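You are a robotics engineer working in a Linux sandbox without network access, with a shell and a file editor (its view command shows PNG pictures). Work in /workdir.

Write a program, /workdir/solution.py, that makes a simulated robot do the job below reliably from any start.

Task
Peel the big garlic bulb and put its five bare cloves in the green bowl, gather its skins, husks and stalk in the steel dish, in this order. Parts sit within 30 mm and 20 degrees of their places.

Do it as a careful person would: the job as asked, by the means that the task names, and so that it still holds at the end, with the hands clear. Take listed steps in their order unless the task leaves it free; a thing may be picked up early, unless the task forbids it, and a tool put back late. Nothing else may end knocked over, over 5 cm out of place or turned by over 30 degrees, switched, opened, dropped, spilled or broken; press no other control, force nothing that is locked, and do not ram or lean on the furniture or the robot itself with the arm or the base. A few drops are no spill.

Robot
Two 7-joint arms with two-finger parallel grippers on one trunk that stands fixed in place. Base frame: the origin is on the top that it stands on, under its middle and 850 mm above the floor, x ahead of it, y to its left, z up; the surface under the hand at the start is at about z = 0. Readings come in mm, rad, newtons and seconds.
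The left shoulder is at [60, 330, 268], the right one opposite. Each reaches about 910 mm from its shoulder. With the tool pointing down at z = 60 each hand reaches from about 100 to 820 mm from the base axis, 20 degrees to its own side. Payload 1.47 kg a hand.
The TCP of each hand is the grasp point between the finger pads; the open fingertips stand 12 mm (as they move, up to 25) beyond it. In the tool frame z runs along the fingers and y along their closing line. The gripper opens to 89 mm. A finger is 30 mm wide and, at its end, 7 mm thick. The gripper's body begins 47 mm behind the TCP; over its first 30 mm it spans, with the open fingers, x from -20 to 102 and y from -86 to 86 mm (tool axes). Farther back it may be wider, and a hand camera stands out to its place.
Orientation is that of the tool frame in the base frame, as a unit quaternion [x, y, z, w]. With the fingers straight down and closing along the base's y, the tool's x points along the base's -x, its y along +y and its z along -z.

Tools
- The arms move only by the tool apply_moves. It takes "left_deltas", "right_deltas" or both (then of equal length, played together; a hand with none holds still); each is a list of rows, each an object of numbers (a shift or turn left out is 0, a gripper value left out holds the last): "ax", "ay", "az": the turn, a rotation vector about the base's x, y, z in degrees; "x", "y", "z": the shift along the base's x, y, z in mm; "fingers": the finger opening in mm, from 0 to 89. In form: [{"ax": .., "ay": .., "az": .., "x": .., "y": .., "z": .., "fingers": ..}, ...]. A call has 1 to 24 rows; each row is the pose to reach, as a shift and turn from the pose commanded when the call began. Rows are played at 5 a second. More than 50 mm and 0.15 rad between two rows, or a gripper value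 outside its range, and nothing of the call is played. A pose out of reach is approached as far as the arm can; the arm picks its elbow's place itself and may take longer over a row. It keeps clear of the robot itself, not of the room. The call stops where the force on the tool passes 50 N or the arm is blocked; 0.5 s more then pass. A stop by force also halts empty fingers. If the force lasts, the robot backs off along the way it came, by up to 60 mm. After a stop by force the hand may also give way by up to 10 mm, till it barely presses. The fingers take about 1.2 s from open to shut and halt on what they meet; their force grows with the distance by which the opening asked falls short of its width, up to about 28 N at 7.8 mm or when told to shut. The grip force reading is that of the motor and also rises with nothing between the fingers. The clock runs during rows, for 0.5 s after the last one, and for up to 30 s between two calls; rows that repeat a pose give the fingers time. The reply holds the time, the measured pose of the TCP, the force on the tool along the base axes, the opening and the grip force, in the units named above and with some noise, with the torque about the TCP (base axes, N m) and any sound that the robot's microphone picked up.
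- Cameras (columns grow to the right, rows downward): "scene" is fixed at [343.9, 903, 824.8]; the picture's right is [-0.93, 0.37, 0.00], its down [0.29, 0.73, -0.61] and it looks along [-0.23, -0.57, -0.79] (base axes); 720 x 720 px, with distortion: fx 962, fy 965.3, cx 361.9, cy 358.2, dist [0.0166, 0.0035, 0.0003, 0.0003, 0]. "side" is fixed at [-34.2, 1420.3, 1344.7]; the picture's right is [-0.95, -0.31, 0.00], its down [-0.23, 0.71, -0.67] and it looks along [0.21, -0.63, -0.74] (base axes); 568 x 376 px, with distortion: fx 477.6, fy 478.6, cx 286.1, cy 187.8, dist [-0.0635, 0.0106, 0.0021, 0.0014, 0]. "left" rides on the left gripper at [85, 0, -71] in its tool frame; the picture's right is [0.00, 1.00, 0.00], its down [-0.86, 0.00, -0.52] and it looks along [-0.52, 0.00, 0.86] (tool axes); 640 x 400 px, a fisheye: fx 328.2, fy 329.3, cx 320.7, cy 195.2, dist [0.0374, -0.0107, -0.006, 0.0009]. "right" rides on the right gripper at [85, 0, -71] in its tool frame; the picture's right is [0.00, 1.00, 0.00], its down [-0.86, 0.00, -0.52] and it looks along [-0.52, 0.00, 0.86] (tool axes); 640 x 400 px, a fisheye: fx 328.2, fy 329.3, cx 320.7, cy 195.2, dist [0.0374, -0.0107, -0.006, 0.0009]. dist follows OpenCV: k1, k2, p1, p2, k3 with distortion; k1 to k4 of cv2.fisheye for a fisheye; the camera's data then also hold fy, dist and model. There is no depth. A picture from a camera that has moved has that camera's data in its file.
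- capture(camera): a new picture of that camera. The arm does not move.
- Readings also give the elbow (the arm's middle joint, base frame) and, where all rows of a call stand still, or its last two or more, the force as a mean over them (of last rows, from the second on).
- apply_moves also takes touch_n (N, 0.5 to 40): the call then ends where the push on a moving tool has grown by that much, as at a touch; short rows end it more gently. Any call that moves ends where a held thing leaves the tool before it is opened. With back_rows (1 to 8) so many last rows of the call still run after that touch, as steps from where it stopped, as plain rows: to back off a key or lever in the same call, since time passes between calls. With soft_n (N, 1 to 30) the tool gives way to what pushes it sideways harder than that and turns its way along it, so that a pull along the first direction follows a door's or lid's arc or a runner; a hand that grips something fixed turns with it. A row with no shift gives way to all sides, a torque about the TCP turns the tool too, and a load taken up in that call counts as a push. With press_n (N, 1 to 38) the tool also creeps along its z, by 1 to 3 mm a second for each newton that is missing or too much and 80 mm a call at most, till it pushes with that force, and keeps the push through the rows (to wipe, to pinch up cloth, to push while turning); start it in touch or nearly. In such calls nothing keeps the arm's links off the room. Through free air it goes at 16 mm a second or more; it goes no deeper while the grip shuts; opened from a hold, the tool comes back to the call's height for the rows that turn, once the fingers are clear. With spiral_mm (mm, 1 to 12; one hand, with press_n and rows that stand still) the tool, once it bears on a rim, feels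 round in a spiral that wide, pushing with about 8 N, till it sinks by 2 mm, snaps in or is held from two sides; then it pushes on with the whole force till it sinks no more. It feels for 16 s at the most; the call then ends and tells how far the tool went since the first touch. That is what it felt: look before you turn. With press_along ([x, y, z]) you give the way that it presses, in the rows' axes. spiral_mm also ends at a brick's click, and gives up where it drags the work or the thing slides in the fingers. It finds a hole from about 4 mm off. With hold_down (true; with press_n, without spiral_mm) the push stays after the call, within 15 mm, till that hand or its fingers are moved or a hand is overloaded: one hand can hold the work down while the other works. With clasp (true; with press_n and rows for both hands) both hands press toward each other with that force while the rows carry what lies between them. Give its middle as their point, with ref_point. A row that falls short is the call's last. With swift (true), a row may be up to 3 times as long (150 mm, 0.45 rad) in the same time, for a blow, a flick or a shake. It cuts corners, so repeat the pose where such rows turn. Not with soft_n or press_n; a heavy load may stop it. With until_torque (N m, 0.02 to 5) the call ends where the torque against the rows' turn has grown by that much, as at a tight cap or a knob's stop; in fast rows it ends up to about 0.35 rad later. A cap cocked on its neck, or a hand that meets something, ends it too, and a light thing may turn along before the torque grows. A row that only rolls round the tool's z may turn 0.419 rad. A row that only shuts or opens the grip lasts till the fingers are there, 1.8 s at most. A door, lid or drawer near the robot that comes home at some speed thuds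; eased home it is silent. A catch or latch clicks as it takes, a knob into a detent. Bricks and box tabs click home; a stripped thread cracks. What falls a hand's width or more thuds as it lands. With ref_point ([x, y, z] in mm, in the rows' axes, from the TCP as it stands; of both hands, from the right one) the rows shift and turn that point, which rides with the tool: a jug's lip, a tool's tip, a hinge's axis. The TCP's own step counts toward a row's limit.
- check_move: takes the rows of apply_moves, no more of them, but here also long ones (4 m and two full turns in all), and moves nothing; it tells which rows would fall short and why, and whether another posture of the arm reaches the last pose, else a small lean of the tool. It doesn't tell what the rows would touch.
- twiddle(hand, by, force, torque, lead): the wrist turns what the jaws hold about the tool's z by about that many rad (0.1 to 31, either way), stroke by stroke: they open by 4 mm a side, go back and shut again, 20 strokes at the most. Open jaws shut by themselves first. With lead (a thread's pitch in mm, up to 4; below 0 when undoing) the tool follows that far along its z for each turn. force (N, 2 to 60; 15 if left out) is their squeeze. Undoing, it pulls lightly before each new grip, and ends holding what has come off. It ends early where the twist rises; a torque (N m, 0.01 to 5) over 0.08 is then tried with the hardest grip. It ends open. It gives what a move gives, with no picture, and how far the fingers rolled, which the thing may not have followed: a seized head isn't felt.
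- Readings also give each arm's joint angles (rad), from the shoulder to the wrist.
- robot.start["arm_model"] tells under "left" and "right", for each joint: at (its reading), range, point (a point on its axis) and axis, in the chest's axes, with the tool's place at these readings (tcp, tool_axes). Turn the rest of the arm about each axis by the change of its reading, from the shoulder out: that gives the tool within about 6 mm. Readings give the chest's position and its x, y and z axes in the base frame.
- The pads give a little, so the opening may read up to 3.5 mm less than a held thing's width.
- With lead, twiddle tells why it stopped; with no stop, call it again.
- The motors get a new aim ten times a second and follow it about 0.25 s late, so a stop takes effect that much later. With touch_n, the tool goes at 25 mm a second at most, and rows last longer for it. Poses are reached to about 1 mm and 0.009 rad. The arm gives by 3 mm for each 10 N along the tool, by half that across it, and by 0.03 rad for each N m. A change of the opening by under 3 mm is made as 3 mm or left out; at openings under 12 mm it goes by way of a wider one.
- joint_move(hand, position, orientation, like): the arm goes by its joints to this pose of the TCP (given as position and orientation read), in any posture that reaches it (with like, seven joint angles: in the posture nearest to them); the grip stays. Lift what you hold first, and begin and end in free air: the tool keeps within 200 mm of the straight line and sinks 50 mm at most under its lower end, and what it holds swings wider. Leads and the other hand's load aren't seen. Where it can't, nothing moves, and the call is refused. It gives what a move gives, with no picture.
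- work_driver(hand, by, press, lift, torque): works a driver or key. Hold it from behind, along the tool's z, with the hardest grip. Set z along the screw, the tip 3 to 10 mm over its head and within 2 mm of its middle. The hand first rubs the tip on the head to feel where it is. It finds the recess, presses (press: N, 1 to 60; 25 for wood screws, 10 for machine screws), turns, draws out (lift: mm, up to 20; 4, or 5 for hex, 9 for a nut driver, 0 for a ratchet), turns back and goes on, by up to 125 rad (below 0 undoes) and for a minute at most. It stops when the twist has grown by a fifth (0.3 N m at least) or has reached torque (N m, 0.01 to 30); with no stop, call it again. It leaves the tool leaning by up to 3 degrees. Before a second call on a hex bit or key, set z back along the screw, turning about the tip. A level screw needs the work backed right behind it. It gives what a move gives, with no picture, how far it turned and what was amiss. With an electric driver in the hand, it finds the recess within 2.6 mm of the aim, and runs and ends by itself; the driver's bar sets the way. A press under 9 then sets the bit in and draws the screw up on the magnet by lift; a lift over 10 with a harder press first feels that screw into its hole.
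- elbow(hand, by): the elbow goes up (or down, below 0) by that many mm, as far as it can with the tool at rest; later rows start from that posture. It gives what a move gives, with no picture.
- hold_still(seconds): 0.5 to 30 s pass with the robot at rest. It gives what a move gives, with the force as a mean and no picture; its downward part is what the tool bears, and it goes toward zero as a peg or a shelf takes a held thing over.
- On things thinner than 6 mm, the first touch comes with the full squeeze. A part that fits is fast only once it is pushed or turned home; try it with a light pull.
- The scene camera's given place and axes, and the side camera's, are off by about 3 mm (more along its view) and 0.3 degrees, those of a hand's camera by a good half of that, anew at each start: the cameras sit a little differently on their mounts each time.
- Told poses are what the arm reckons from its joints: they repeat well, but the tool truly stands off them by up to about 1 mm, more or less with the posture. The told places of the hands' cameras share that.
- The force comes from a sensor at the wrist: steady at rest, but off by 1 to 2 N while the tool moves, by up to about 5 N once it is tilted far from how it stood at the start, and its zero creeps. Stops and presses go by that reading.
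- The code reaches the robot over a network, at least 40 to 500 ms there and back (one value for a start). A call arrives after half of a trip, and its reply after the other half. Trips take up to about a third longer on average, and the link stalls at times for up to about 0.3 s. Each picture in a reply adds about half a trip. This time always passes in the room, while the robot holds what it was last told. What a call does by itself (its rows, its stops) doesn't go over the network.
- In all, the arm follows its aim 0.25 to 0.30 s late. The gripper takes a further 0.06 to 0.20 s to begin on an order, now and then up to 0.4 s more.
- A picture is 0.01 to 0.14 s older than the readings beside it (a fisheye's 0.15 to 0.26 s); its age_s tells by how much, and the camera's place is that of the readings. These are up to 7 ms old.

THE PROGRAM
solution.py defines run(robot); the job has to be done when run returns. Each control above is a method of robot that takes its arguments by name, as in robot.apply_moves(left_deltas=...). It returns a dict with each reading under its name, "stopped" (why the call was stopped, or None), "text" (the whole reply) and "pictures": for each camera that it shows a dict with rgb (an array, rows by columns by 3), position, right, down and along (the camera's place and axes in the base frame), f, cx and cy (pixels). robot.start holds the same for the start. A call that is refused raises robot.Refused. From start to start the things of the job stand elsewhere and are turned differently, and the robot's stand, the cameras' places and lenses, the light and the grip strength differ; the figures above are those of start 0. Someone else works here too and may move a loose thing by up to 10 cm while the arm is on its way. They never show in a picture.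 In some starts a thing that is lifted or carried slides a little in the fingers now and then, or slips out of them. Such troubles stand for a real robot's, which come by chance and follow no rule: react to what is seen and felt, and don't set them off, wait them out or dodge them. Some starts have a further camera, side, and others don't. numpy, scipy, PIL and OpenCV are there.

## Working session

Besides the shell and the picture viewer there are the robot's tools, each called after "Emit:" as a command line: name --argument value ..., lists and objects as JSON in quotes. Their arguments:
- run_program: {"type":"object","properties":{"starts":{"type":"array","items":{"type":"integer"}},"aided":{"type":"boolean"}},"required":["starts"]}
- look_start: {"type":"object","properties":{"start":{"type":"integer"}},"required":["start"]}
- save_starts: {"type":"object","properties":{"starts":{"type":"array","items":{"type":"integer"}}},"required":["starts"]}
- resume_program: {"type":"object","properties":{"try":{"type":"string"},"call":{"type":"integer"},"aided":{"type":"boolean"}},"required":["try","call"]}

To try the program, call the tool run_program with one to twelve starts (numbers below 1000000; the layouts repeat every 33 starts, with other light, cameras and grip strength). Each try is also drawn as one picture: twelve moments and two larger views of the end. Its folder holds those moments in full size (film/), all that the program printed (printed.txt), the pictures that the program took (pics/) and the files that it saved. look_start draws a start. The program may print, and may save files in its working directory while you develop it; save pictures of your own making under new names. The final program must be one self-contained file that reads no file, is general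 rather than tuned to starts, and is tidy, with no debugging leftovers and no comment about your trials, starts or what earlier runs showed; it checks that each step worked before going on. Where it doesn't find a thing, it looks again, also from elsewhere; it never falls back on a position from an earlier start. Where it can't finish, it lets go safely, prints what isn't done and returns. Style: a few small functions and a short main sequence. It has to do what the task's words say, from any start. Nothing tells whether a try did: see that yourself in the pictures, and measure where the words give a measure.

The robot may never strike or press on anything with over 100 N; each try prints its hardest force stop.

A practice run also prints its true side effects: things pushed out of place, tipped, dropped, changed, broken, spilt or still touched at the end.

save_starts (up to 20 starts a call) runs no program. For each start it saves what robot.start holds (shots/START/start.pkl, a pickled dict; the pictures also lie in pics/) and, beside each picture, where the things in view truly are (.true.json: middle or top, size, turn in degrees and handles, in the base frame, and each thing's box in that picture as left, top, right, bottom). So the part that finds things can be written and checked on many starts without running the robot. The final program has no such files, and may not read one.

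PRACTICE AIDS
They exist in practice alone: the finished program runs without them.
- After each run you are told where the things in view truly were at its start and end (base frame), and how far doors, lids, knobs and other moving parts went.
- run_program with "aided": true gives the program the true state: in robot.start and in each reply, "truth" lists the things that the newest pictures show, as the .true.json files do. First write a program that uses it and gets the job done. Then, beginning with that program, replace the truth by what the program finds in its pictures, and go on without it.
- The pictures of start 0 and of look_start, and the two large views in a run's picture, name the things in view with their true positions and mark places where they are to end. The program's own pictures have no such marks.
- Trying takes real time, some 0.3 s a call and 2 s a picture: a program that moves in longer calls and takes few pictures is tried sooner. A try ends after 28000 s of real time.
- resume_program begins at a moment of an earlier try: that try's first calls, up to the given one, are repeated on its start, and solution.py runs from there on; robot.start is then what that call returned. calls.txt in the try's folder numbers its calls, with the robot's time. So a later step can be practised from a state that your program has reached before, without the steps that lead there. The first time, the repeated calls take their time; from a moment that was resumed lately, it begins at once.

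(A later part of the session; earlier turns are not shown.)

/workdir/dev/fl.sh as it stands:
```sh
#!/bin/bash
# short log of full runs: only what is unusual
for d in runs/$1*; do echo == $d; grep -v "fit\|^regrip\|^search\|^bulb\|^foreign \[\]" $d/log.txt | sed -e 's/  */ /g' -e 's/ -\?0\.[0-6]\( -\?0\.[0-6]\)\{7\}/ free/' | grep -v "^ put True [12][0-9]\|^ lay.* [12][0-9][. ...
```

```bash
cd /workdir && dev/fl.sh 095
```

```text
== runs/095_start25658
skin 0 | g18.7 v0.3 0 1.3 B o<pop> AGAIN
skin 180 | g18.7 v-0.3 -0.1 1 B o<pop, pop> AGAIN <snap, snap>
husk 306 | g8.8<pop> v-0 free cream 0.40 purple 0.22 [ 0.2 0.1 -0.2]<pop> [ 1.2 -0. -0.2] [ 0.2 -0. 4.5] [-0.3 0.3 2.7] B o CL <snap, snap> o AGAIN
clove 306 at [400. 150.] gap 20 touch 0.5 <pop><snap> 621.2
inspect clove [(18, 0.73), (18, 0.25), (90, 0.06), (162, 0), (234, 0.21), (306, 0.96), (306, 0.89), (306, 0.98), (306, 0.93)] [306]
inspect clove [(18, 0.45), (18, 0.01), (90, 0.06), (162, 0), (234, 0.38), (234, 0.77), (234, 0.89), (234, 0.04), (306, 0.98), (306, 0.92), (306, 0.94), (306, 0.95)] [306]
clove 306 at [400. 150.] gap 20 touch -2.4 2.1 4.4 6.7 7 8.2 8.8 766.2
stalk -111 at [350. 220.] gap 20 touch 2.2
joint_move refused left [140.9, 67.2, 200] [-0.1, 0.4, -0.9] [140.9, 67.2, 200] it found no way there; nothing moved
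joint_move refused left [135, 64.7, 200] [-0.1, 0.4, -0.9] [135, 64.7, 200] it found no way there; nothing moved
joint_move refused left [132.2, 64.4, 200] [-0.1, 0.4, -0.9] [132.2, 64.4, 200] it found no way there; nothing moved
pick clove left open 41 clear 3 z 26.5 gap 23.5
joint_move refused left [132.2, 64.4, 200] [-0.1, 0.4, -0.9] [132.2, 64.4, 200] it found no way there; nothing moved
pick clove left open 38 clear 8 z 26.5 gap 22.4
joint_move refused left [132.2, 64.4, 200] [-0.1, 0.4, -0.9] [132.2, 64.4, 200] it found no way there; nothing moved
stock [('skin', [380, -290]), ('skin', [350, -210]), ('husk', [400, -150]), ('husk', [320, -140]), ('husk', [270, -90]), ('husk', [400, -80]), ('husk', [330, -50]), ('sta
pick skin left open 65 clear 3 z 27.1 gap 32.8
pick skin left open 67 clear 6 z 26 gap 32.3
 STOP left 1103.2 stopped (left hand): the held thing left the tool; the commanded pose is now the measured 
 put False 20 [201.2, 540.4, 102.8] 1115.2
 look 120 skin [363, 404] 
stock [] {'clove': 5, 'skin': 2, 'husk': 5, 'stalk': 1}
DONE 1465.5 elbow (-83, [345, -325, 300], [-0, -0, -1])
== runs/095_start3316
skin 0 | g18.7 v-0.2 0.3 0.2 -0 0.8<pop> B<snap> o AGAIN
skin 180 | g18.7 v0 free True <pop>
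husk 162 | g8.8 v-0.7 1.1 B o CL o AGAIN
husk 90 | g8.8<pop> v-0.2 -0.2 -0.2 -0.1 -0.2 2.3<snap> B o CL o AGAIN
husk 306 | g8.8 v0.1 0 1.2 B o CL o AGAIN
husk 234 | g8.8<pop> v0.1 0.1 0.1 0.9<snap> B o CL o AGAIN
clove 234 at [350. 10.] gap 14 touch 2.7 <pop> 782.9
stalk 69 at [400. 140.] gap 11 touch 3.5
pick clove left open 43 clear 8 z 26.3 gap 23.2
pick clove left open 41 clear 3 z 26.3 gap 24.8
pick clove left open 38 clear 9 z 26.4 gap 25.2
stock [('skin', [400, -480]), ('skin', [370, -400]), ('husk', [400, -330]), ('husk', [400, -260]), ('husk', [350, -210]), ('husk', [400, -160]), ('husk', [340, -120]), ('
 STOP right 1173.9 stopped (right hand): the held thing left the tool; the commanded pose is now the measured
 put False 17.07 [193.9, 5, 104.6] 1188.1
 look 101 skin [271, -92] 
pick husk right open 66 clear 8 z 26 gap 28.8
pick husk right open 55 clear 2 z 26.7 gap 30.1
stock [] {'clove': 5, 'skin': 1, 'husk': 5, 'stalk': 1}
stock [] {'clove': 5, 'skin': 1, 'husk': 5, 'stalk': 1}
stock [] {'clove': 5, 'skin': 1, 'husk': 5, 'stalk': 1}
GIVEUP not every skin and husk and stalk could be gathered 1540.3
== runs/095_start660031
 locate bulb [234, 268] 0.14 last [230, 266] true [228, 268]
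husk 90 | g8.8<pop> v-0.1 0.4 1.6 B o CL <snap> o AGAIN
husk 18 | g8.8 v-0.4 0.9 B<pop, pop> o<snap> CL <snap> o AGAIN
husk 18 | g8.4<pop> v0.4 0.5 0.5 0.7 B o CL <snap> o AGAIN
husk 18 | g8.8 v-1.5 free cream 0.00 purple 0.91 True <pop>
clove 18 at [400. 100.] gap 11 touch 0.3 1.9 4.4 6.1 5.2pop <pop><snap> 620.1
inspect clove [(18, 0.99), (18, 0.71), (18, 0.97), (18, 0.99), (90, 0.56), (90, 0.13), (162, 0), (234, 0.53), (234, 0.73), (234, 0.78), (234, 0), (306, 1), (306, 0.96), (
clove 306 at [370. 270.] gap 13 touch -3.2 806.6
stalk -79 at [380. 300.] gap 11 touch 2.3
pick clove right open 39 clear 5 z 26.3 gap 24
stock [('skin', [380, -290]), ('skin', [350, -210]), ('husk', [400, -150]), ('husk', [320, -140]), ('husk', [400, -80]), ('husk', [400, -10]), ('husk', [360, 50]), ('stal
stock [('skin', [380, -290]), ('skin', [350, -210]), ('husk', [400, -150]), ('husk', [320, -140]), ('husk', [400, -80]), ('husk', [400, -10]), ('husk', [360, 50]), ('stal
stock [('skin', [380, -290]), ('skin', [350, -210]), ('husk', [400, -150]), ('husk', [320, -140]), ('husk', [400, -80]), ('husk', [400, -10]), ('husk', [360, 50]), ('stal
GIVEUP not every clove could be gathered 1088.9
== runs/095_start66025
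skin 0 | g18.5<pop> v-0.1 -0 0.1 1.3<snap> B o<pop> AGAIN
clove 90 at [340. -20.] gap 14 touch 1.1 <pop> 556.3
clove 234 at [340. -80.] gap 12 touch -0.4 <pop> 587.4
clove 306 at [ 400. -110.] gap 13 touch 0.1 <pop> 601.2
stalk 120 at [ 380. -190.] gap 12 touch 0.2
pick clove right open 41 clear 9 z 26.6 gap 23.2
pick clove right open 42 clear 8 z 26.6 gap 25.2
joint_move refused right [25.6, -9.2, 200] [0, 0, -1] [260, -510, 300] it found no way there; nothing moved
 STOP right 876.5 stopped in row 2 (right hand): the arm was blocked (forearm on something outside); the com
joint_move refused right [25.6, -9.2, 200] [0, 0, -1] [259.7, -506.9, 299.7] it found no way there; nothing moved
 STOP right 878.5 stopped in row 2 (right hand): the arm was blocked (forearm on something outside); the com
GIVEUP the right arm's way is blocked 878.5
```

```bash
cd /workdir && sed -n '/^clove 18/,$p' runs/095_start660031/log.txt | grep -v "fit\|put " | sed 's/np.float64//g' | cut -c1-330
```

```text
clove 18 at [400. 100.] gap 11 touch 0.3 1.9 4.4 6.1 5.2pop <pop><snap> 620.1
clove 90 at [340. 110.] gap 10 touch -0.3 2.5 -0.5pop <pop> 640.2
clove 162 at [390. 160.] gap 10 touch -0.3 2.0 4.5 -0.5pop <pop> 658.6
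clove 234 at [330. 170.] gap 14 touch 0.0 1.8 -1.2pop <pop> 674.0
clove 306 at [400. 220.] gap 15 touch 0.1 1.7 -1.0pop <pop> 691.1
inspect clove [(18, 0.99), (18, 0.71), (18, 0.97), (18, 0.99), (90, 0.56), (90, 0.13), (162, 0.0), (234, 0.53), (234, 0.73), (234, 0.78), (234, 0.0), (306, 1.0), (306, 0.96), (306, 0.84), (306, 0.95)] [18, 306]
clove 18 at [400. 220.] gap 13 touch -1.4 2.5 4.9 7.1 9.2 2.7pop <pop> 792.8
clove 306 at [370. 270.] gap 13 touch -3.2  806.6
inspect clove [(18, 0.0), (90, 0.0), (162, 0.0), (234, 0.0), (306, 0.0)] []
stalk -79 at [380. 300.] gap 11 touch 2.3
  look 79 clove [340.0, 110.0] clove [-1, -2] [320, 19, 16] (clove 1)
pick clove right open 39 clear 5 z 26.3 gap 24.0
  look 83 clove [390.0, 160.0] clove [1, -2] [416, 20, 19] (clove 5)
pick clove left open 43 clear 10 z 26.4 gap 24.9
  look 87 clove [330.0, 170.0] clove [2, 10] [300, 18, 17] (clove 4)
pick clove left open 42 clear 20 z 26.1 gap 26.0
  look 91 clove [400.0, 220.0] clove [-1, 3] [420, 22, 17] (clove 4)
pick clove left open 43 clear 11 z 25.9 gap 24.0
  look 99 stalk [428.0, 300.0] stalk [0, 4] [852, 88, 10] (stalk 1)
stock [('skin', [380.0, -290.0]), ('skin', [350.0, -210.0]), ('husk', [400.0, -150.0]), ('husk', [320.0, -140.0]), ('husk', [400.0, -80.0]), ('husk', [400.0, -10.0]), ('husk', [360.0, 50.0]), ('stalk', [380.0, 300.0]), ('stalk', [428.0, 304.0])] {'clove': 4, 'skin': 0, 'husk': 0, 'stalk': 0}
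stock [('skin', [380.0, -290.0]), ('skin', [350.0, -210.0]), ('husk', [400.0, -150.0]), ('husk', [320.0, -140.0]), ('husk', [400.0, -80.0]), ('husk', [400.0, -10.0]), ('husk', [360.0, 50.0]), ('stalk', [380.0, 300.0]), ('stalk', [428.0, 304.0])] {'clove': 4, 'skin': 0, 'husk': 0, 'stalk': 0}
stock [('skin', [380.0, -290.0]), ('skin', [350.0, -210.0]), ('husk', [400.0, -150.0]), ('husk', [320.0, -140.0]), ('husk', [400.0, -80.0]), ('husk', [400.0, -10.0]), ('husk', [360.0, 50.0]), ('stalk', [380.0, 300.0]), ('stalk', [428.0, 304.0])] {'clove': 4, 'skin': 0, 'husk': 0, 'stalk': 0}
GIVEUP not every clove could be gathered 1088.9
```

```bash
cd /workdir && grep -A12 -B4 "left the tool" runs/095_start25658/log.txt | sed 's/np.float64//g' | cut -c1-200; grep -B4 -A3 "left the tool" runs/095_start3316/log.txt | cut -c1-200; grep -B6 -A2 " 1103.2 " runs/095_start25658/calls.txt | tr '\n' ';'; echo; grep -B6 -A2 " 1173.9 " runs/095_start3316/calls.txt | tr '\n' ';'; echo;  grep -B6 -A2 " 190.9 " runs/089_start51/calls.txt | tr '\n' ';'
```

```text
pick skin left open 65 clear 3 z 27.1 gap 32.8
   put True 10.84 [285.0, 499.2, 67.7] 1063.5
  look 114 skin [350.0, -210.0] skin [-8, 5] [1576, 44, 36] ( skin 5)
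pick skin left open 67 clear 6 z 26.0 gap 32.3
  STOP left 1103.2 stopped (left hand): the held thing left the tool; the commanded pose is now the measured 
   put False 20.0 [201.2, 540.4, 102.8] 1115.2
  look 120 skin [363.0, 404.0] 
  look 122 skin [417.0, 449.0] skin [-2, -1] [1460, 45, 35] ( skin 3)
pick skin left open 68 clear 17 z 26.5 gap 32.3
   put True 16.78 [201.3, 540.4, 67.7] 1174.7
  look 126 husk [400.0, -150.0] husk [7, -5] [956, 46, 25] ( husk 11)
pick husk left open 60 clear 12 z 26.4 gap 29.3
   put True 18.45 [251.4, 538.5, 67.1] 1221.5
  look 130 husk [320.0, -140.0] husk [8, 4] [1000, 47, 25] ( husk 10)
pick husk left open 51 clear 12 z 26.1 gap 29.7
   put True 15.96 [228.5, 487.1, 68.0] 1267.0
  look 134 husk [270.0, -90.0] husk [5, 6] [968, 47, 25] ( husk 10)
pick skin right open 65 clear 15 z 26.7 gap 32.8
   put True 15.33 [192.6, -75.6, 67.8] 1138.6
  look 95 skin [370.0, -400.0] skin [0, 8] [1592, 47, 33] ( skin 4)
pick skin right open 69 clear 20 z 26.5 gap 43.2
  STOP right 1173.9 stopped (right hand): the held thing left the tool; the commanded pose is now the measured
   put False 17.07 [193.9, 5.0, 104.6] 1188.1
  look 101 skin [271.0, -92.0] 
  look 103 husk [400.0, -330.0] husk [11, 2] [1028, 50, 28] ( husk 11)
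740 1093.1 s apply_moves;741 1094.5 s apply_moves;742 1095.6 s apply_moves;743 1097.0 s apply_moves;744 1100.1 s joint_move;745 1101.5 s joint_move;746 1103.2 s joint_move;747 1104.6 s joint_move;748 1104.7 s capture;
658 1160.9 s apply_moves;659 1163.4 s apply_moves;660 1165.4 s apply_moves;661 1167.1 s apply_moves;662 1168.4 s apply_moves;663 1170.0 s apply_moves;664 1173.9 s joint_move;665 1175.0 s apply_moves;666 1176.9 s joint_move;
120 180.4 s apply_moves;121 181.4 s apply_moves;122 182.5 s apply_moves;123 183.8 s apply_moves;124 184.6 s apply_moves;125 187.6 s joint_move;126 190.9 s joint_move;127 191.7 s apply_moves;128 192.7 s joint_move;
```

```bash
cd /workdir; ls; wc -l src/*; cat mkf.sh; cat src/a_base.py src/dev.py
```

```text
dev
lg.sh
mk.sh
mkf.sh
mky.sh
out
pics
runs
shots
solution.py
src
start0
   241 src/a_base.py
    31 src/b_bulb.py
    83 src/c_fit.py
   191 src/d_find.py
    50 src/dev.py
   183 src/e_room.py
   334 src/f_peel.py
   142 src/g_main.py
   103 src/j1.py
    65 src/j2.py
    22 src/k1.py
    13 src/poses.py
    16 src/x1.py
    19 src/x2.py
    11 src/x3.py
    29 src/x4.py
    20 src/x5.py
    25 src/x6.py
    16 src/x7.py
    33 src/xq.py
    78 src/xs.py
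    32 src/y0.py
    46 src/y1.py
    11 src/y2.py
    17 src/y3.py
    30 src/y4.py
    24 src/y5.py
  1865 total
#!/bin/bash
cat src/a_base.py src/dev.py src/b_bulb.py src/c_fit.py src/d_find.py src/e_room.py src/f_peel.py src/g_main.py > solution.py
python3 -c "exec(open('solution.py').read())"; wc -l solution.py
"""Peel a garlic bulb: bare cloves into the green bowl, then skins, husks and stalk into the steel dish.

One hand holds the bulb by its stalk and turns it, the other pulls the pieces off.
Lengths are in mm, angles in degrees, and a pose is a 4 x 4 matrix.
"""
from collections import namedtuple
from contextlib import suppress
from itertools import product

import cv2
import numpy as np
from scipy import interpolate, ndimage, spatial
from scipy.spatial.transform import Rotation

X, Y, Z = np.eye(3)
NEAR, FAR = 290, 700    # the distances from its base between which an arm works upright
FRONT, HIGH = 375, 200  # a hand travels behind this x and above this z
COUNTER_TINT = np.array([-0.06, 0, -0.015])


class GiveUp(Exception):
    """The job cannot go on."""


# ---------------------------------------------------------------- geometry

def unit(v):
    return np.asarray(v, float) / np.linalg.norm(v)


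def heading(angle):
    return np.array([np.cos(np.radians(angle)), np.sin(np.radians(angle)), 0.0])


def azimuth(v):
    return np.degrees(np.arctan2(v[1], v[0]))


def wrap(angle, period=360):
    return (angle + period / 2) % period - period / 2


def pose(position=(0, 0, 0), rotation=np.eye(3)):
    out = np.eye(4)
    out[:3, :3], out[:3, 3] = rotation, position
    return out


def turn(vector, about=(0, 0, 0)):
    """The turn by a rotation vector about a point."""
    rotation = Rotation.from_rotvec(vector, degrees=True).as_matrix()
    return pose(about - rotation @ about, rotation)


def turn_vector(rotation):
    return Rotation.from_matrix(rotation[:3, :3]).as_rotvec(degrees=True)


def carry(frame, points):
    return np.asarray(points, float) @ frame[:3, :3].T + frame[:3, 3]


def downward(position, camera_side):
    """The tool pointing down, with its camera toward that azimuth."""
    x = heading(camera_side)
    return pose(position, np.column_stack([x, np.cross(x, Z), -Z]))


def aloft(frame):
    return pose([min(FRONT - frame[0, 3], 0), 0, max(HIGH - frame[2, 3], 0)]) @ frame


def tip_reach(opening):
    """How far the fingertips stand beyond the TCP."""
    return np.sqrt(55 ** 2 - (opening / 2 - 9) ** 2) - 30


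# ---------------------------------------------------------------- robot

class View:
    """A picture of a hand's fisheye camera, as logarithms, its colour cast taken out by the look of the counter."""

    def __init__(self, picture, arm):
        self.arm, self.opening = arm, arm.gap()
        self.rgb = np.asarray(picture["rgb"])  #DEV
        self.axes = np.array([picture["right"], picture["down"], picture["along"]], float)
        self.origin = np.asarray(picture["position"], float) + arm.camera_offset @ self.axes
        self.focal = np.array([picture["f"], picture["fy"]])
        self.centre = np.array([picture["cx"], picture["cy"]])
        self.dist = np.r_[picture["dist"][::-1], 1]
        self.logs = np.log(cv2.GaussianBlur(np.float32(picture["rgb"]), (0, 0), 0.8) + 12)
        upper = self.logs[:200:4, ::4].reshape(-1, 3)
        dark = upper[upper.mean(1) <= np.median(upper.mean(1))]
        self.logs -= np.clip(np.median(dark - dark[:, 1:2], 0) - COUNTER_TINT, -0.08, 0.08).astype(np.float32)
        self.counter_level = np.median(self.logs[::4, ::4, 0])
        self.slopes = [cv2.Sobel(np.log(np.exp(self.logs) + 13), -1, dx, 1 - dx) / 8 for dx in (1, 0)]

    def project(self, points):
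        local = (points - self.origin) @ self.axes.T
        flat, depth = local[..., :2], local[..., 2:]
        radius = np.linalg.norm(flat, axis=-1, keepdims=True) + 1e-9
        angle = np.minimum(np.arctan2(radius, depth), 1.3)
        return flat / radius * angle * np.polyval(self.dist, angle ** 2) * self.focal + self.centre

    def colours(self, points):
        """The logarithms of the colours where the points show; NaN outside the picture and behind the fingers."""
        pixels = self.project(points).astype(np.float32)
        logs = cv2.remap(self.logs, pixels, None, cv2.INTER_LINEAR, borderValue=(np.nan,) * 4)
        aside, below = abs(pixels[..., 0] - self.centre[0]), pixels[..., 1] - self.centre[1]
        width = 25 + 0.4 * below + 1.5 * np.maximum(below - 140, 0)
        logs[(below > 33) & (aside > 1.2 * self.opening - 4) & (aside < 1.4 * self.opening + width)] = np.nan
        return logs


class Arm:
    """One arm with its gripper and hand camera."""

    def __init__(self, robot, name, readings):
        self.robot, self.name, self.readings = robot, name, readings
        model = readings["arm_model"][name]
        self.base = np.add(model["point"][0], readings["chest position"]) * (X + Y)
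        self.sense = np.sign(model["axis"][0][2])
        self.side = np.sign(self.base[1])
        self.aim = self.measured()
        self.camera_offset = np.zeros(3)
        self.sounds, self.shut, self.lost_at = "", False, None

    def read(self, key):
        return np.asarray(self.readings[f"{self.name}_{key}"], float)

    def measured(self):
        return pose(self.read("position"), Rotation.from_quat(self.read("orientation")).as_matrix())

    def gap(self):
        return float(self.read("finger_gap"))

    def holds(self):
        return self.shut and self.gap() > 3

    def distance(self, point):
        return np.linalg.norm((point - self.base)[:2])

    def bearing(self, point):
        return azimuth(point - self.base)

    def reaches(self, goal):
        return NEAR - 15 < self.distance(carry(goal, -280 * Z)) < FAR + 50

    def over(self, point, camera_side=0):
        """Fingertips at the point, the camera that far round from outward. Near the base the tool leans in,
        which keeps the elbow from swinging out behind."""
        bearing = self.bearing(point)
        lean = 25 * (self.distance(point) < NEAR) * heading(bearing + 90)
        return turn(lean, point) @ downward(point + 25 * Z, bearing + camera_side)

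    def _done(self, reply, goal):
        self.readings.update(reply)
        self.sounds += str(reply.get("heard") or "")
        arrived = not reply["stopped"] and np.linalg.norm(self.read("position") - goal[:3, 3]) < 12
        dev_reply(self, reply, goal)  #DEV
        self.aim = goal if arrived else self.measured()
        if self.lost_at is None and (not self.holds() or "left the tool" in str(reply["stopped"])):
            self.lost_at = self.read("position")
        return arrived

    def _play(self, shift, vector, count, rest, fingers=None, **options):
        rows = [dict(zip(("x", "y", "z", "ax", "ay", "az"), map(float, np.r_[shift, vector] * min(k / count, 1))))
                for k in range(1, count + rest + 1)]
        if fingers is not None:
            rows = [dict(row, fingers=float(fingers)) for row in rows]
        goal = pose(shift) @ turn(vector, self.aim[:3, 3]) @ self.aim
        return self._done(self.robot.apply_moves(**{f"{self.name}_deltas": rows}, **options), goal)

    def line(self, goal, step=35, rest=0, **options):
        """Go straight to a pose, so many mm a row. False if the move was stopped or fell short."""
        while rest or not np.allclose(goal, self.aim, atol=1e-3):
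            shift, vector = goal[:3, 3] - self.aim[:3, 3], turn_vector(goal @ np.linalg.inv(self.aim))
            needed = int(max(np.linalg.norm(shift) / step, np.linalg.norm(vector) / 8)) + 1
            count = min(needed, 24 - rest)
            if not self._play(shift * count / needed, vector * count / needed, count, rest, **options):
                return False
            if count == needed:
                break
        return True

    def shift(self, vector, **options):
        return self.line(pose(vector) @ self.aim, **options)

    def grip(self, opening):
        self.shut = opening == 0
        if self.shut:
            self.lost_at = None
        self._play(np.zeros(3), np.zeros(3), 1, 0, fingers=min(opening, 89))
        return self.gap()

    def roll(self, angle):
        """Turn about the tool's z, the way round that the last joint allows, stopping short of its limit."""
        now = -self.sense * np.degrees(self.read("joint angles")[6])
        angle = now - np.clip(wrap(now - angle), -168, 168)
        if abs(angle) > 2:
            self._play(np.zeros(3), self.aim[:3, 2] * angle, int(abs(angle) / 18) + 1, 1)

    def _swing(self, goal):
        """Go by the joints into a plain elbow-up posture, in two halves if the arc would bow out too far."""
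        ends = self.aim[:3, 3], goal[:3, 3]
        if np.allclose(goal, self.aim, atol=1e-3):
            return True
        bow = self.base + heading(np.mean([self.bearing(p) for p in ends])) * np.mean([self.distance(p) for p in ends])
        if bow[0] > FRONT + 20:
            middle = np.array([FRONT - 30, bow[1], max(p[2] for p in ends)])
            return self._swing(downward(middle, self.bearing(middle))) and self._swing(goal)
        bearing = self.bearing(goal[:3, 3] - 150 * goal[:3, 2])
        lean = np.cross(-Z, goal[:3, 2])
        upright = turn(-np.degrees(np.arcsin(np.linalg.norm(lean))) * unit(lean + 1e-9)) @ goal
        twist = np.radians(wrap(azimuth(upright[:3, 0]) - bearing))
        like = [self.sense * np.radians(bearing), -0.1, 0, 2.2, 0, 1.1, -self.sense * np.clip(twist, -3, 3)]
        try:
            reply = self.robot.joint_move(hand=self.name, position=goal[:3, 3].tolist(), like=np.array(like).tolist(),
                                          orientation=Rotation.from_matrix(goal[:3, :3]).as_quat().tolist())
        except self.robot.Refused as error:  #DEV
            log("joint_move refused", self.name, goal[:3, 3], goal[:3, 2], self.aim[:3, 3], str(error)[:150])  #DEV
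        #FINAL except self.robot.Refused:
            return self.line(goal)
        return self._done(reply, goal)

    def travel(self, goal):
        """Go up into free air, across, and down to the goal."""
        for _ in range(2):
            if self.line(aloft(self.aim)) and self._swing(aloft(goal)) and self.line(goal):
                return
        raise GiveUp(f"the {self.name} arm's way is blocked")

    def park(self):
        self.travel(downward([260, 510 * self.side, 300], 0))

    def look(self):
        reply = self.robot.capture(camera=self.name)
        dev_look(self, reply)  #DEV
        return View(reply["pictures"][self.name], self)




# dev helpers
import os, pickle
DEV = dict(n=0, truth=[], f=None, snd='', tag='')
def log(*a):
    if DEV['f'] is None: DEV['f'] = open('log.txt', 'w')
    print(*[np.round(x, 1).tolist() if isinstance(x, np.ndarray) else round(float(x), 2) if isinstance(x, (float, np.floating)) else x for x in a], file=DEV['f'], flush=True)
def dev_reply(arm, r, goal):
    z = [(k, v) for k, v in r.items() if ('sound' in k or 'heard' in k) and v]
    if z: DEV['snd'] += '<%s>' % z[0][1]; DEV['key'] = z[0][0]
    if r['stopped'] and 'changed by as much' not in r['stopped']: log('  STOP', arm.name, r['clock'], r['stopped'][:90])
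    e = np.linalg.norm(arm.measured()[:3, 3] - goal[:3, 3])
    if e > 6 and not r['stopped']: log('  SHORT', arm.name, r['clock'], e, goal[:3, 3], arm.read('joint angles'))
    DEV['elbow'] = min(DEV.get('elbow', (99,)), (round(arm.read('elbow')[0]), np.round(goal[:3, 3]).tolist(), np.round(goal[:3, 2], 1).tolist()))
def heard():
    s, DEV['snd'] = DEV['snd'], ''
    return s
def dev_look(arm, r):
    DEV['n'] += 1; DEV['truth'] = r.get('truth', [])
    os.makedirs('v', exist_ok=True)
    pickle.dump(dict(pic=r['pictures'][arm.name], truth=DEV['truth'], arm=arm.name, tag=DEV['tag'], extra=DEV.get('extra'), off=arm.camera_offset.copy(),
                     read={k: v for k, v in arm.readings.items() if k.startswith(('left_', 'right_', 'clock'))}), open('v/%03d.pkl' % DEV['n'], 'wb'))
def truth(name, T=None):
    return [t for t in (DEV['truth'] if T is None else T) if t['name'].endswith(name)]

def dev_found(name, found, last):
    t = truth({'bulb': 'big garlic stalk', 'bowl': 'bowl', 'dish': 'steel dish'}[name])
    if found is None or np.linalg.norm((found[:3, 3] - last)[:2]) > 10 or (t and np.linalg.norm(found[:2, 3] - t[0]['centre'][:2]) > 5):
        log('   locate', name, None if found is None else found[:2, 3], DEV['score'], 'last', last[:2], 'true', t and t[0]['centre'][:2])
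def dev_bulb(T):
    t = truth('big garlic stalk')
    log('bulb', T[:2, 3], azimuth(T[:3, 0]), 'true', t and (t[0]['centre'], t[0]['yaw']))
def dev_pieces(wanted, seen):
    o = []
    for p in seen:
        T = [t for t in DEV['truth'] if 'garlic' in t['name'] and 'board' not in t['name']]
        t = min(T, key=lambda t: np.linalg.norm(t['centre'][:2] - p.place[:2])) if T else None
        e = np.linalg.norm(t['centre'][:2] - p.place[:2]) if t else 0
        if np.linalg.norm(p.place - wanted.place) < 30 or (t and (e > 14 or not t['name'].endswith(p.kind))):
            o.append('%s %s %s%s' % (p.kind, np.round(p.place - wanted.place)[:2].astype(int).tolist(), DEV['feats'][tuple(p.place)][:3], '' if not t else ' (%s %.0f)' % (t['name'][-5:], e)))
    log('  look', DEV['n'], wanted.kind, np.round(wanted.place[:2]), '; '.join(o))


def dev_state(bulb):
    if not DEV['truth']: return ''
    inv = np.linalg.inv(pose(bulb.mismatch) @ bulb.holder.measured() @ bulb.hold); n = dict(skin=0, husk=0, clove=0)
    for k in n:
        n[k] = sum(t['centre'][2] > 50 and 'big' in t['name'] or t['centre'][2] > 50 and k == 'husk' for t in truth(k))
    return 'up s%(skin)d h%(husk)d c%(clove)d' % n
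```

```bash
cd /workdir; cat src/b_bulb.py src/c_fit.py src/d_find.py
```

```text
# ---------------------------------------------------------------- the bulb's shape and pose
# Its frame has z along the stalk and a skin's tab toward x; z = 0 is the counter while it stands on its board.

ROOT = 8
ANGLES = {"skin": (0, 180), "husk": (162, 90, 18, 306, 234), "clove": (18, 90, 162, 234, 306)}


def surface(rows, arc=None):
    """Dense points along rows of (radius, height): swept through an arc, or flat with a half width a row."""
    rows = np.array(rows, float)
    run = np.r_[0, np.cumsum(np.linalg.norm(np.diff(rows[:, :2], axis=0), axis=1))]
    points = []
    for radius, height, *half in interpolate.pchip_interpolate(run, rows, np.arange(0, run[-1], 0.45)):
        if arc:
            angles = np.radians(arc) * np.linspace(-0.5, 0.5, int(np.radians(arc) * radius / 0.45) + 2)
            points += [(radius * np.cos(a), radius * np.sin(a), height) for a in angles]
        else:
            points += [(radius, y, height) for y in np.linspace(-half[0], half[0], int(half[0] / 0.22))]
    return np.array(points)


BODIES = {
    "stalk": surface([(9, 9), (8.8, 12), (4, 12.2), (4.6, 40), (5.3, 70), (5.5, 96)], 360),
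    "clove": surface([(8.4, 13.1), (17.8, 14.6), (23, 18.1), (25.3, 21.9), (24, 27), (14.5, 34.3), (4.7, 40)], 70),
    "husk": surface([(8.9, 12.2), (16.6, 12.9), (24.7, 17.1), (26.9, 21.9), (24.8, 29.2), (13.4, 36.4), (7, 41)], 70),
    "skin": surface([(8.9, 10.7), (15.8, 11.3), (24.4, 14.8), (28.8, 20.7), (27.2, 29.2), (16.3, 38.4), (15, 43.5)], 178),
}
TABS = {
    "husk": surface([(7, 41, 4), (6.3, 47.9, 3.9), (7.9, 54.9, 3.9), (12.3, 60.6, 4.3), (16.3, 63.7, 4.2)]),
    "skin": surface([(15, 43.8, 10.8), (20.4, 47.8, 9.7), (30.4, 53.7, 8.3)]),
}


def bulb_points(left):
    """The surface points of the stalk and of the pieces left on it, given as their angles by kind."""
    parts = [(kind, angle) for kind in left for angle in left[kind] if kind != "clove" or angle not in left["husk"]]
    return np.vstack([BODIES["stalk"]] + [carry(turn(angle * Z), shapes[kind])
                                          for kind, angle in parts for shapes in (BODIES, TABS) if kind in shapes])


def behind_fingers(view, hand, points):
    """Which points the shut fingers of that hand hide."""
    eye, ends = carry(np.linalg.inv(hand), view.origin), carry(np.linalg.inv(hand), points)
    hidden = np.zeros(len(points), bool)
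    for box in ([(-16, -13, 0), (16, 13, 26)], [(-16, -20, -60), (16, 20, 15)]):
        cuts = (np.array(box)[:, None] - eye) / (ends - eye + 1e-9)
        hidden |= cuts.min(0).max(1) < np.minimum(cuts.max(0).min(1), 1)
    return hidden


def draw(view, points):
    """A picture of the points, 1.5 pixels a cell: the nearest one's number (or -1) and its distance."""
    cells = np.round(view.project(points) / 1.5).astype(int)
    cells -= cells.min(0) - 3
    distance = np.linalg.norm(points - view.origin, axis=1)
    order = np.argsort(-distance)
    nearest = np.full(cells.max(0)[::-1] + 4, -1)
    nearest[cells[order, 1], cells[order, 0]] = order
    return nearest, np.where(nearest < 0, distance.max() + 10, distance[nearest]).astype(np.float32)


def outline(view, points):
    """The numbers of the points on an outline, and its outward direction in the picture."""
    nearest, depth = draw(view, points)
    rows, columns = np.nonzero(cv2.dilate(depth, np.uint8([[0, 1, 0], [1, 1, 1], [0, 1, 0]])) - depth > 6)
    near = np.mgrid[-3:4, -3:4].reshape(2, -1)
    beyond = depth[rows[:, None] + near[0], columns[:, None] + near[1]] - depth[rows, columns, None] > 5
    outward = (beyond * np.exp(-(near ** 2).sum(0) / 5)) @ near[::-1].T
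    size = np.linalg.norm(outward, axis=1)
    keep = size > 2
    return nearest[rows, columns][keep], outward[keep] / size[keep, None]


def edge_offsets(view, pixels, outward, spread):
    """How far outward of each pixel an edge lies, within about that spread, and how clear it is."""
    steps = np.linspace(-2.5, 2.5, 21) * spread
    at = (pixels[:, None] + steps[:, None] * outward[:, None]).astype(np.float32)
    slopes = [cv2.remap(slope, at, None, cv2.INTER_LINEAR) for slope in view.slopes]
    across = np.linalg.norm(slopes[0] * outward[:, None, :1] + slopes[1] * outward[:, None, 1:], axis=2)
    weight = across ** 3 * np.exp(-0.5 * (steps / spread) ** 2) + 1e-12
    offset = weight @ steps / weight.sum(1)
    scatter = weight @ steps ** 2 / weight.sum(1) - offset ** 2
    strength = weight.max(1) ** (1 / 3)
    return offset, np.minimum(strength / 0.25, 1) ** 2 / (1 + scatter)


def fit_outlines(shots, points, place, doubts, spreads=(5, 4, 3, 2, 1.5, 1.2)):
    """The unknowns that lay the points' outlines on the pictures' edges, and the share of clear edges.

    A shot is (view, the holding hand's pose or None). place(unknowns, shot) gives the bulb's pose as seen
    there, and doubts tells how far from zero each unknown may be.
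    """
    unknowns = np.zeros(len(doubts))
    for spread in spreads:
        marks = []
        for view, hand in shots:
            placed = carry(place(unknowns, (view, hand)), points)
            numbers, outward = outline(view, placed)
            if hand is not None:
                seen = ~behind_fingers(view, hand, placed[numbers])
                numbers, outward = numbers[seen], outward[seen]
            marks.append((points[numbers], outward))
        for _ in range(3):
            slopes, misses, clear = [], [], []
            for shot, (marked, outward) in zip(shots, marks):
                pixels, *nudged = (shot[0].project(carry(place(unknowns + nudge, shot), marked))
                                   for nudge in np.vstack([0 * doubts, 0.01 * np.eye(len(doubts))]))
                offset, weight = edge_offsets(shot[0], pixels + 0.6 * outward, outward, spread)
                slopes.append((np.sum((nudged - pixels) * outward, axis=2) / 0.01 * weight ** 0.5).T)
                misses.append(offset * weight ** 0.5)
                clear.append(weight * np.exp(-offset ** 2))
            slopes, misses, prior = np.vstack(slopes), np.concatenate(misses), np.diag(10 / doubts ** 2)
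            unknowns += np.linalg.solve(slopes.T @ slopes + prior, slopes.T @ misses - prior @ unknowns)
    return unknowns, np.concatenate(clear).mean()
# ---------------------------------------------------------------- finding things on the counter

CELL = 2.0
BOWL_RADIUS, BOWL_HEIGHT = 76, 68
DISH_HALF, DISH_HEIGHT = np.array([100.0, 85.0]), 60
Piece = namedtuple("Piece", "kind place points origin", defaults=[None])


def patch(centre, half_x, half_y):
    """A grid of points on the counter."""
    return np.moveaxis(np.mgrid[-half_x:half_x + 1:CELL, -half_y:half_y + 1:CELL, 0:1], 0, -1)[:, :, 0] + centre * (X + Y)


def ramp(value, low, high):
    return np.clip((value - low) / (high - low), 0, 1)


def tints(logs):
    """Brightness, and how much red and blue there is beside green; all as logarithms."""
    return logs.mean(-1), logs[..., 0] - logs[..., 1], logs[..., 2] - logs[..., 1]


def green(logs):
    level, red, blue = tints(logs)
    return ramp(-red, 0.1, 0.18) * ramp(-blue, 0.03, 0.1) * ramp(level, 3.5, 3.9)


def purple(logs):
    level, red, blue = tints(logs)
    return ramp(red, 0.04, 0.14) * ramp(blue, -0.12, -0.04) * ramp(blue - red, 0.25, 0.1) * ramp(level, 3.5, 3.9)


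def pale(logs):
    level, red, blue = tints(logs)
    return ramp(level, 4.2, 4.5) * ramp(abs(red), 0.2, 0.13)


def yellow(logs):
    return ramp(-tints(logs)[2], 0.13, 0.19)


def cream(logs):
    return pale(logs) * ramp(-tints(logs)[2], 0.1, 0.17)


def wooden(logs):
    level, red, blue = tints(logs)
    return ramp(red, 0.1, 0.18) * ramp(red - blue, 0.35, 0.5)


def plan(views, points, measure):
    """The measure of the colours at these points, as a mean over the views that show them."""
    maps = np.array([measure(view.colours(points)) for view in views])
    return (np.nansum(maps, 0) / np.maximum(np.isfinite(maps).sum(0), 1)).astype(np.float32)


def mean_over(image, shape):
    return cv2.filter2D(image.astype(np.float32), -1, np.float32(shape / shape.sum()), borderType=cv2.BORDER_CONSTANT)


def ring(inner, outer):
    reach = np.linalg.norm(patch(0, outer, outer), axis=-1)
    return (reach >= inner) & (reach <= outer)


def best_place(grid, score, least):
    index = np.unravel_index(score.argmax(), score.shape)
    DEV['score'] = score[index]  #DEV
    return pose(grid[index]) if score[index] > least else None


def find_bowl(views, grid):
    greens = plan(views, grid + BOWL_HEIGHT * Z, green)
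    return best_place(grid, mean_over(greens, ring(0, BOWL_RADIUS)) - mean_over(greens, ring(BOWL_RADIUS, 96)), 0.35)


def find_bulb(views, grid):
    """A pale round body with purple tabs over it, on a wooden board."""
    body, tabs = plan(views, grid + 28 * Z, pale), plan(views, grid + 55 * Z, purple)
    round_ = mean_over(np.maximum(body, tabs), ring(0, 28)) - mean_over(body, ring(36, 50))
    return best_place(grid, round_ * np.minimum(mean_over(tabs, ring(0, 16)), 0.25), 0.05)


def dish_distance(points):
    """How far points lie outside the dish's rim, in its own frame."""
    over = abs(points[..., :2]) - (DISH_HALF - 20)
    return np.linalg.norm(np.maximum(over, 0), axis=-1) + np.minimum(over.max(-1), 0) - 20


def edge_runs(logs):
    """Edge strength as a complex number whose angle is twice the edge's."""
    level = cv2.GaussianBlur(logs.mean(-1), (0, 0), 0.8)
    slope = cv2.Sobel(level, -1, 0, 1) / 8 + 1j * cv2.Sobel(level, -1, 1, 0) / 8
    return slope ** 2 * (abs(slope) ** 2 + 0.05 ** 2) ** -1


def find_dish(views, grid):
    """The pose at which the dish's rim lies on edges along all four of its sides."""
    runs = [plan(views, grid + DISH_HEIGHT * Z, lambda logs: part(edge_runs(logs))) for part in (np.real, np.imag)]
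    scores = {}
    for angle in range(0, 180, 5):
        local = carry(turn(-angle * Z), patch(0, 130, 130))
        rim = np.exp(-(dish_distance(local) / 3) ** 2)
        along = runs[0] * np.cos(np.radians(2 * angle)) + runs[1] * np.sin(np.radians(2 * angle))
        straight = abs(local[..., :2]) < DISH_HALF - 20
        sides = [(1 - 2 * axis) * mean_over(along, rim * (sign * local[..., axis] > 0) * straight[..., 1 - axis])
                 for axis in (0, 1) for sign in (1, -1)]
        scores[angle] = (np.mean(sides, 0) + np.min(sides, 0)) / 2
    angle = max(scores, key=lambda angle: scores[angle].max())
    place = best_place(grid, scores[angle], 0.17)
    return None if place is None else place @ turn(angle * Z)


def bright(view, points, least=0.3):
    """How far the colours there stand out from the dark counter, without being the board's or the bowl's."""
    logs = view.colours(points)
    return ramp(logs[..., 0] - view.counter_level, least, least + 0.5) * (1 - wooden(logs)) * (1 - green(logs))


def blobs(mask, seen, thickness):
    """The mask's parts that lie wholly in the seen region; parts with several cores that thick are split up."""
    labels, count = ndimage.label(ndimage.binary_opening(mask, np.ones((2, 2))))
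    areas = np.bincount(labels.ravel()) * CELL ** 2
    for number in np.setdiff1d(range(1, count + 1), labels[~ndimage.binary_erosion(seen, iterations=2)]):
        if 200 < areas[number] < 5000:
            blob = labels == number
            cores = ndimage.label(ndimage.distance_transform_edt(blob) * CELL > thickness / 2, np.ones((3, 3)))[0]
            owner = cores[tuple(ndimage.distance_transform_edt(cores == 0, return_distances=False, return_indices=True))]
            yield from (blob & (owner == core) for core in np.unique(owner[blob]))


def is_glare(votes, blob):
    """Glare is faint in some view, or has no view with dark around it."""
    around = abs(ndimage.distance_transform_edt(~blob) * CELL - 9) < 3
    DEV['glare'] = [round(float(x), 2) for x in (np.fmin.reduce(votes)[blob].mean(), np.nan_to_num(votes[:, around], nan=1).mean(1).min())]  #DEV
    return np.fmin.reduce(votes)[blob].mean() < 0.84 or np.nan_to_num(votes[:, around], nan=1).mean(1).min() > 0.45


def find_pieces(views, grid):
    """The loose parts of the garlic: purple husks, and what is bright in all views, cream cloves or pale skins and stalk."""
    votes = np.array([bright(view, grid + 10 * Z) for view in views])
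    seen = np.isfinite(votes).sum(0) > 1
    husks = ndimage.binary_closing(plan(views, grid + 7 * Z, purple) > 0.35, ring(0, 4))
    solid = (np.fmin.reduce(votes) > 0.5) & ~ndimage.binary_dilation(husks, ring(0, 4))
    creamy = mean_over(solid * (plan(views, grid + 10 * Z, yellow) - 0.5), ring(0, 8)) > 0
    pieces = []
    for kind, mask, thickness, least in (("husk", husks, 18, 450), ("clove", solid & creamy, 13, 200), ("skin", solid & ~creamy, 22, 500)):
        for blob in blobs(mask, seen, thickness):
            points = grid[blob]
            DEV['glare'] = []  #DEV
            if len(points) * CELL ** 2 > least and (kind == "husk" or not is_glare(votes, blob)):
                width, length = np.sqrt(12 * np.linalg.eigvalsh(np.cov(points[:, :2].T)))
                belly = np.average(points, 0, ndimage.distance_transform_edt(blob)[blob] ** (4 * (kind == "husk")))
                pieces.append(Piece("stalk" if kind == "skin" and length > 4 * width else kind, belly, points))
                DEV.setdefault('feats', {})[tuple(belly)] = [int(len(points) * CELL ** 2), int(length), int(width), round(float(plan(views, points[None] + 10 * Z, yellow).mean()), 2)] + DEV['glare'] + [np.linalg.norm(belly - points.mean(0))]  #DEV
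    return pieces


def whole_skin(views, place):
    """The skin that lies near a place, shaded parts included: of its ways to rest, the one whose silhouettes fit best."""
    def cover(view, brightness, points):
        shadow = view.origin + (points + place - view.origin) * view.origin[2] / (view.origin[2] - points[:, 2:])
        silhouette = np.histogram2d(*(shadow - place)[:, :2].T, bins=np.arange(-71, 72, CELL))[0] > 0
        return cv2.filter2D(brightness, -1, np.float32(silhouette), borderType=cv2.BORDER_CONSTANT)

    grid, shell = patch(place, 70, 70), np.vstack([BODIES["skin"], TABS["skin"]])[::3]
    maps = [np.float32(np.nan_to_num(bright(view, grid, 0.1) - 0.6)) for view in views]
    near, fits = np.linalg.norm(grid - place, axis=-1) < 28, []
    for pitch, angle in product((88, 27, -90, -160), range(0, 360, 10)):
        points = carry(turn(angle * Z) @ turn(pitch * Y), shell - shell.mean(0))
        score = sum(cover(*pair, points - points[:, 2].min() * Z) for pair in zip(views, maps))[near]
        fits.append((score.max(), grid[near][score.argmax()], points[::9] * (X + Y)))
    DEV['fits'] = [round(float(max(f[0] for f in fits[36 * k:36 * k + 36]))) for k in range(4)]  #DEV
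    _, middle, points = max(fits, key=lambda fit: fit[0])
    return Piece("skin", middle, middle + points)


def bulb_pose(views, rough):
    """The pose of the standing bulb: its place from its outline, its turn from its pale and purple tabs."""
    def tab_share(kind, measure, angle):
        ends = TABS[kind][TABS[kind][:, 2] > TABS[kind][:, 2].max() - 5][::9]
        return plan(views, np.array([carry(frame @ turn((angle + own) * Z), ends) for own in ANGLES[kind]]), measure).mean()

    body = np.vstack([BODIES["stalk"], BODIES["skin"], BODIES["skin"] * (-1, -1, 1)])
    shift, _ = fit_outlines([(view, None) for view in views], body, lambda shift, shot: pose([*shift, 0]) @ rough,
                            np.full(2, 6.0), (7, 5, 3, 2, 1.5))
    frame = pose([*shift, 0]) @ rough
    angle = max(range(0, 360, 3), key=lambda angle: tab_share("skin", pale, angle) + tab_share("husk", purple, angle))
    return frame @ turn(angle * Z)
```

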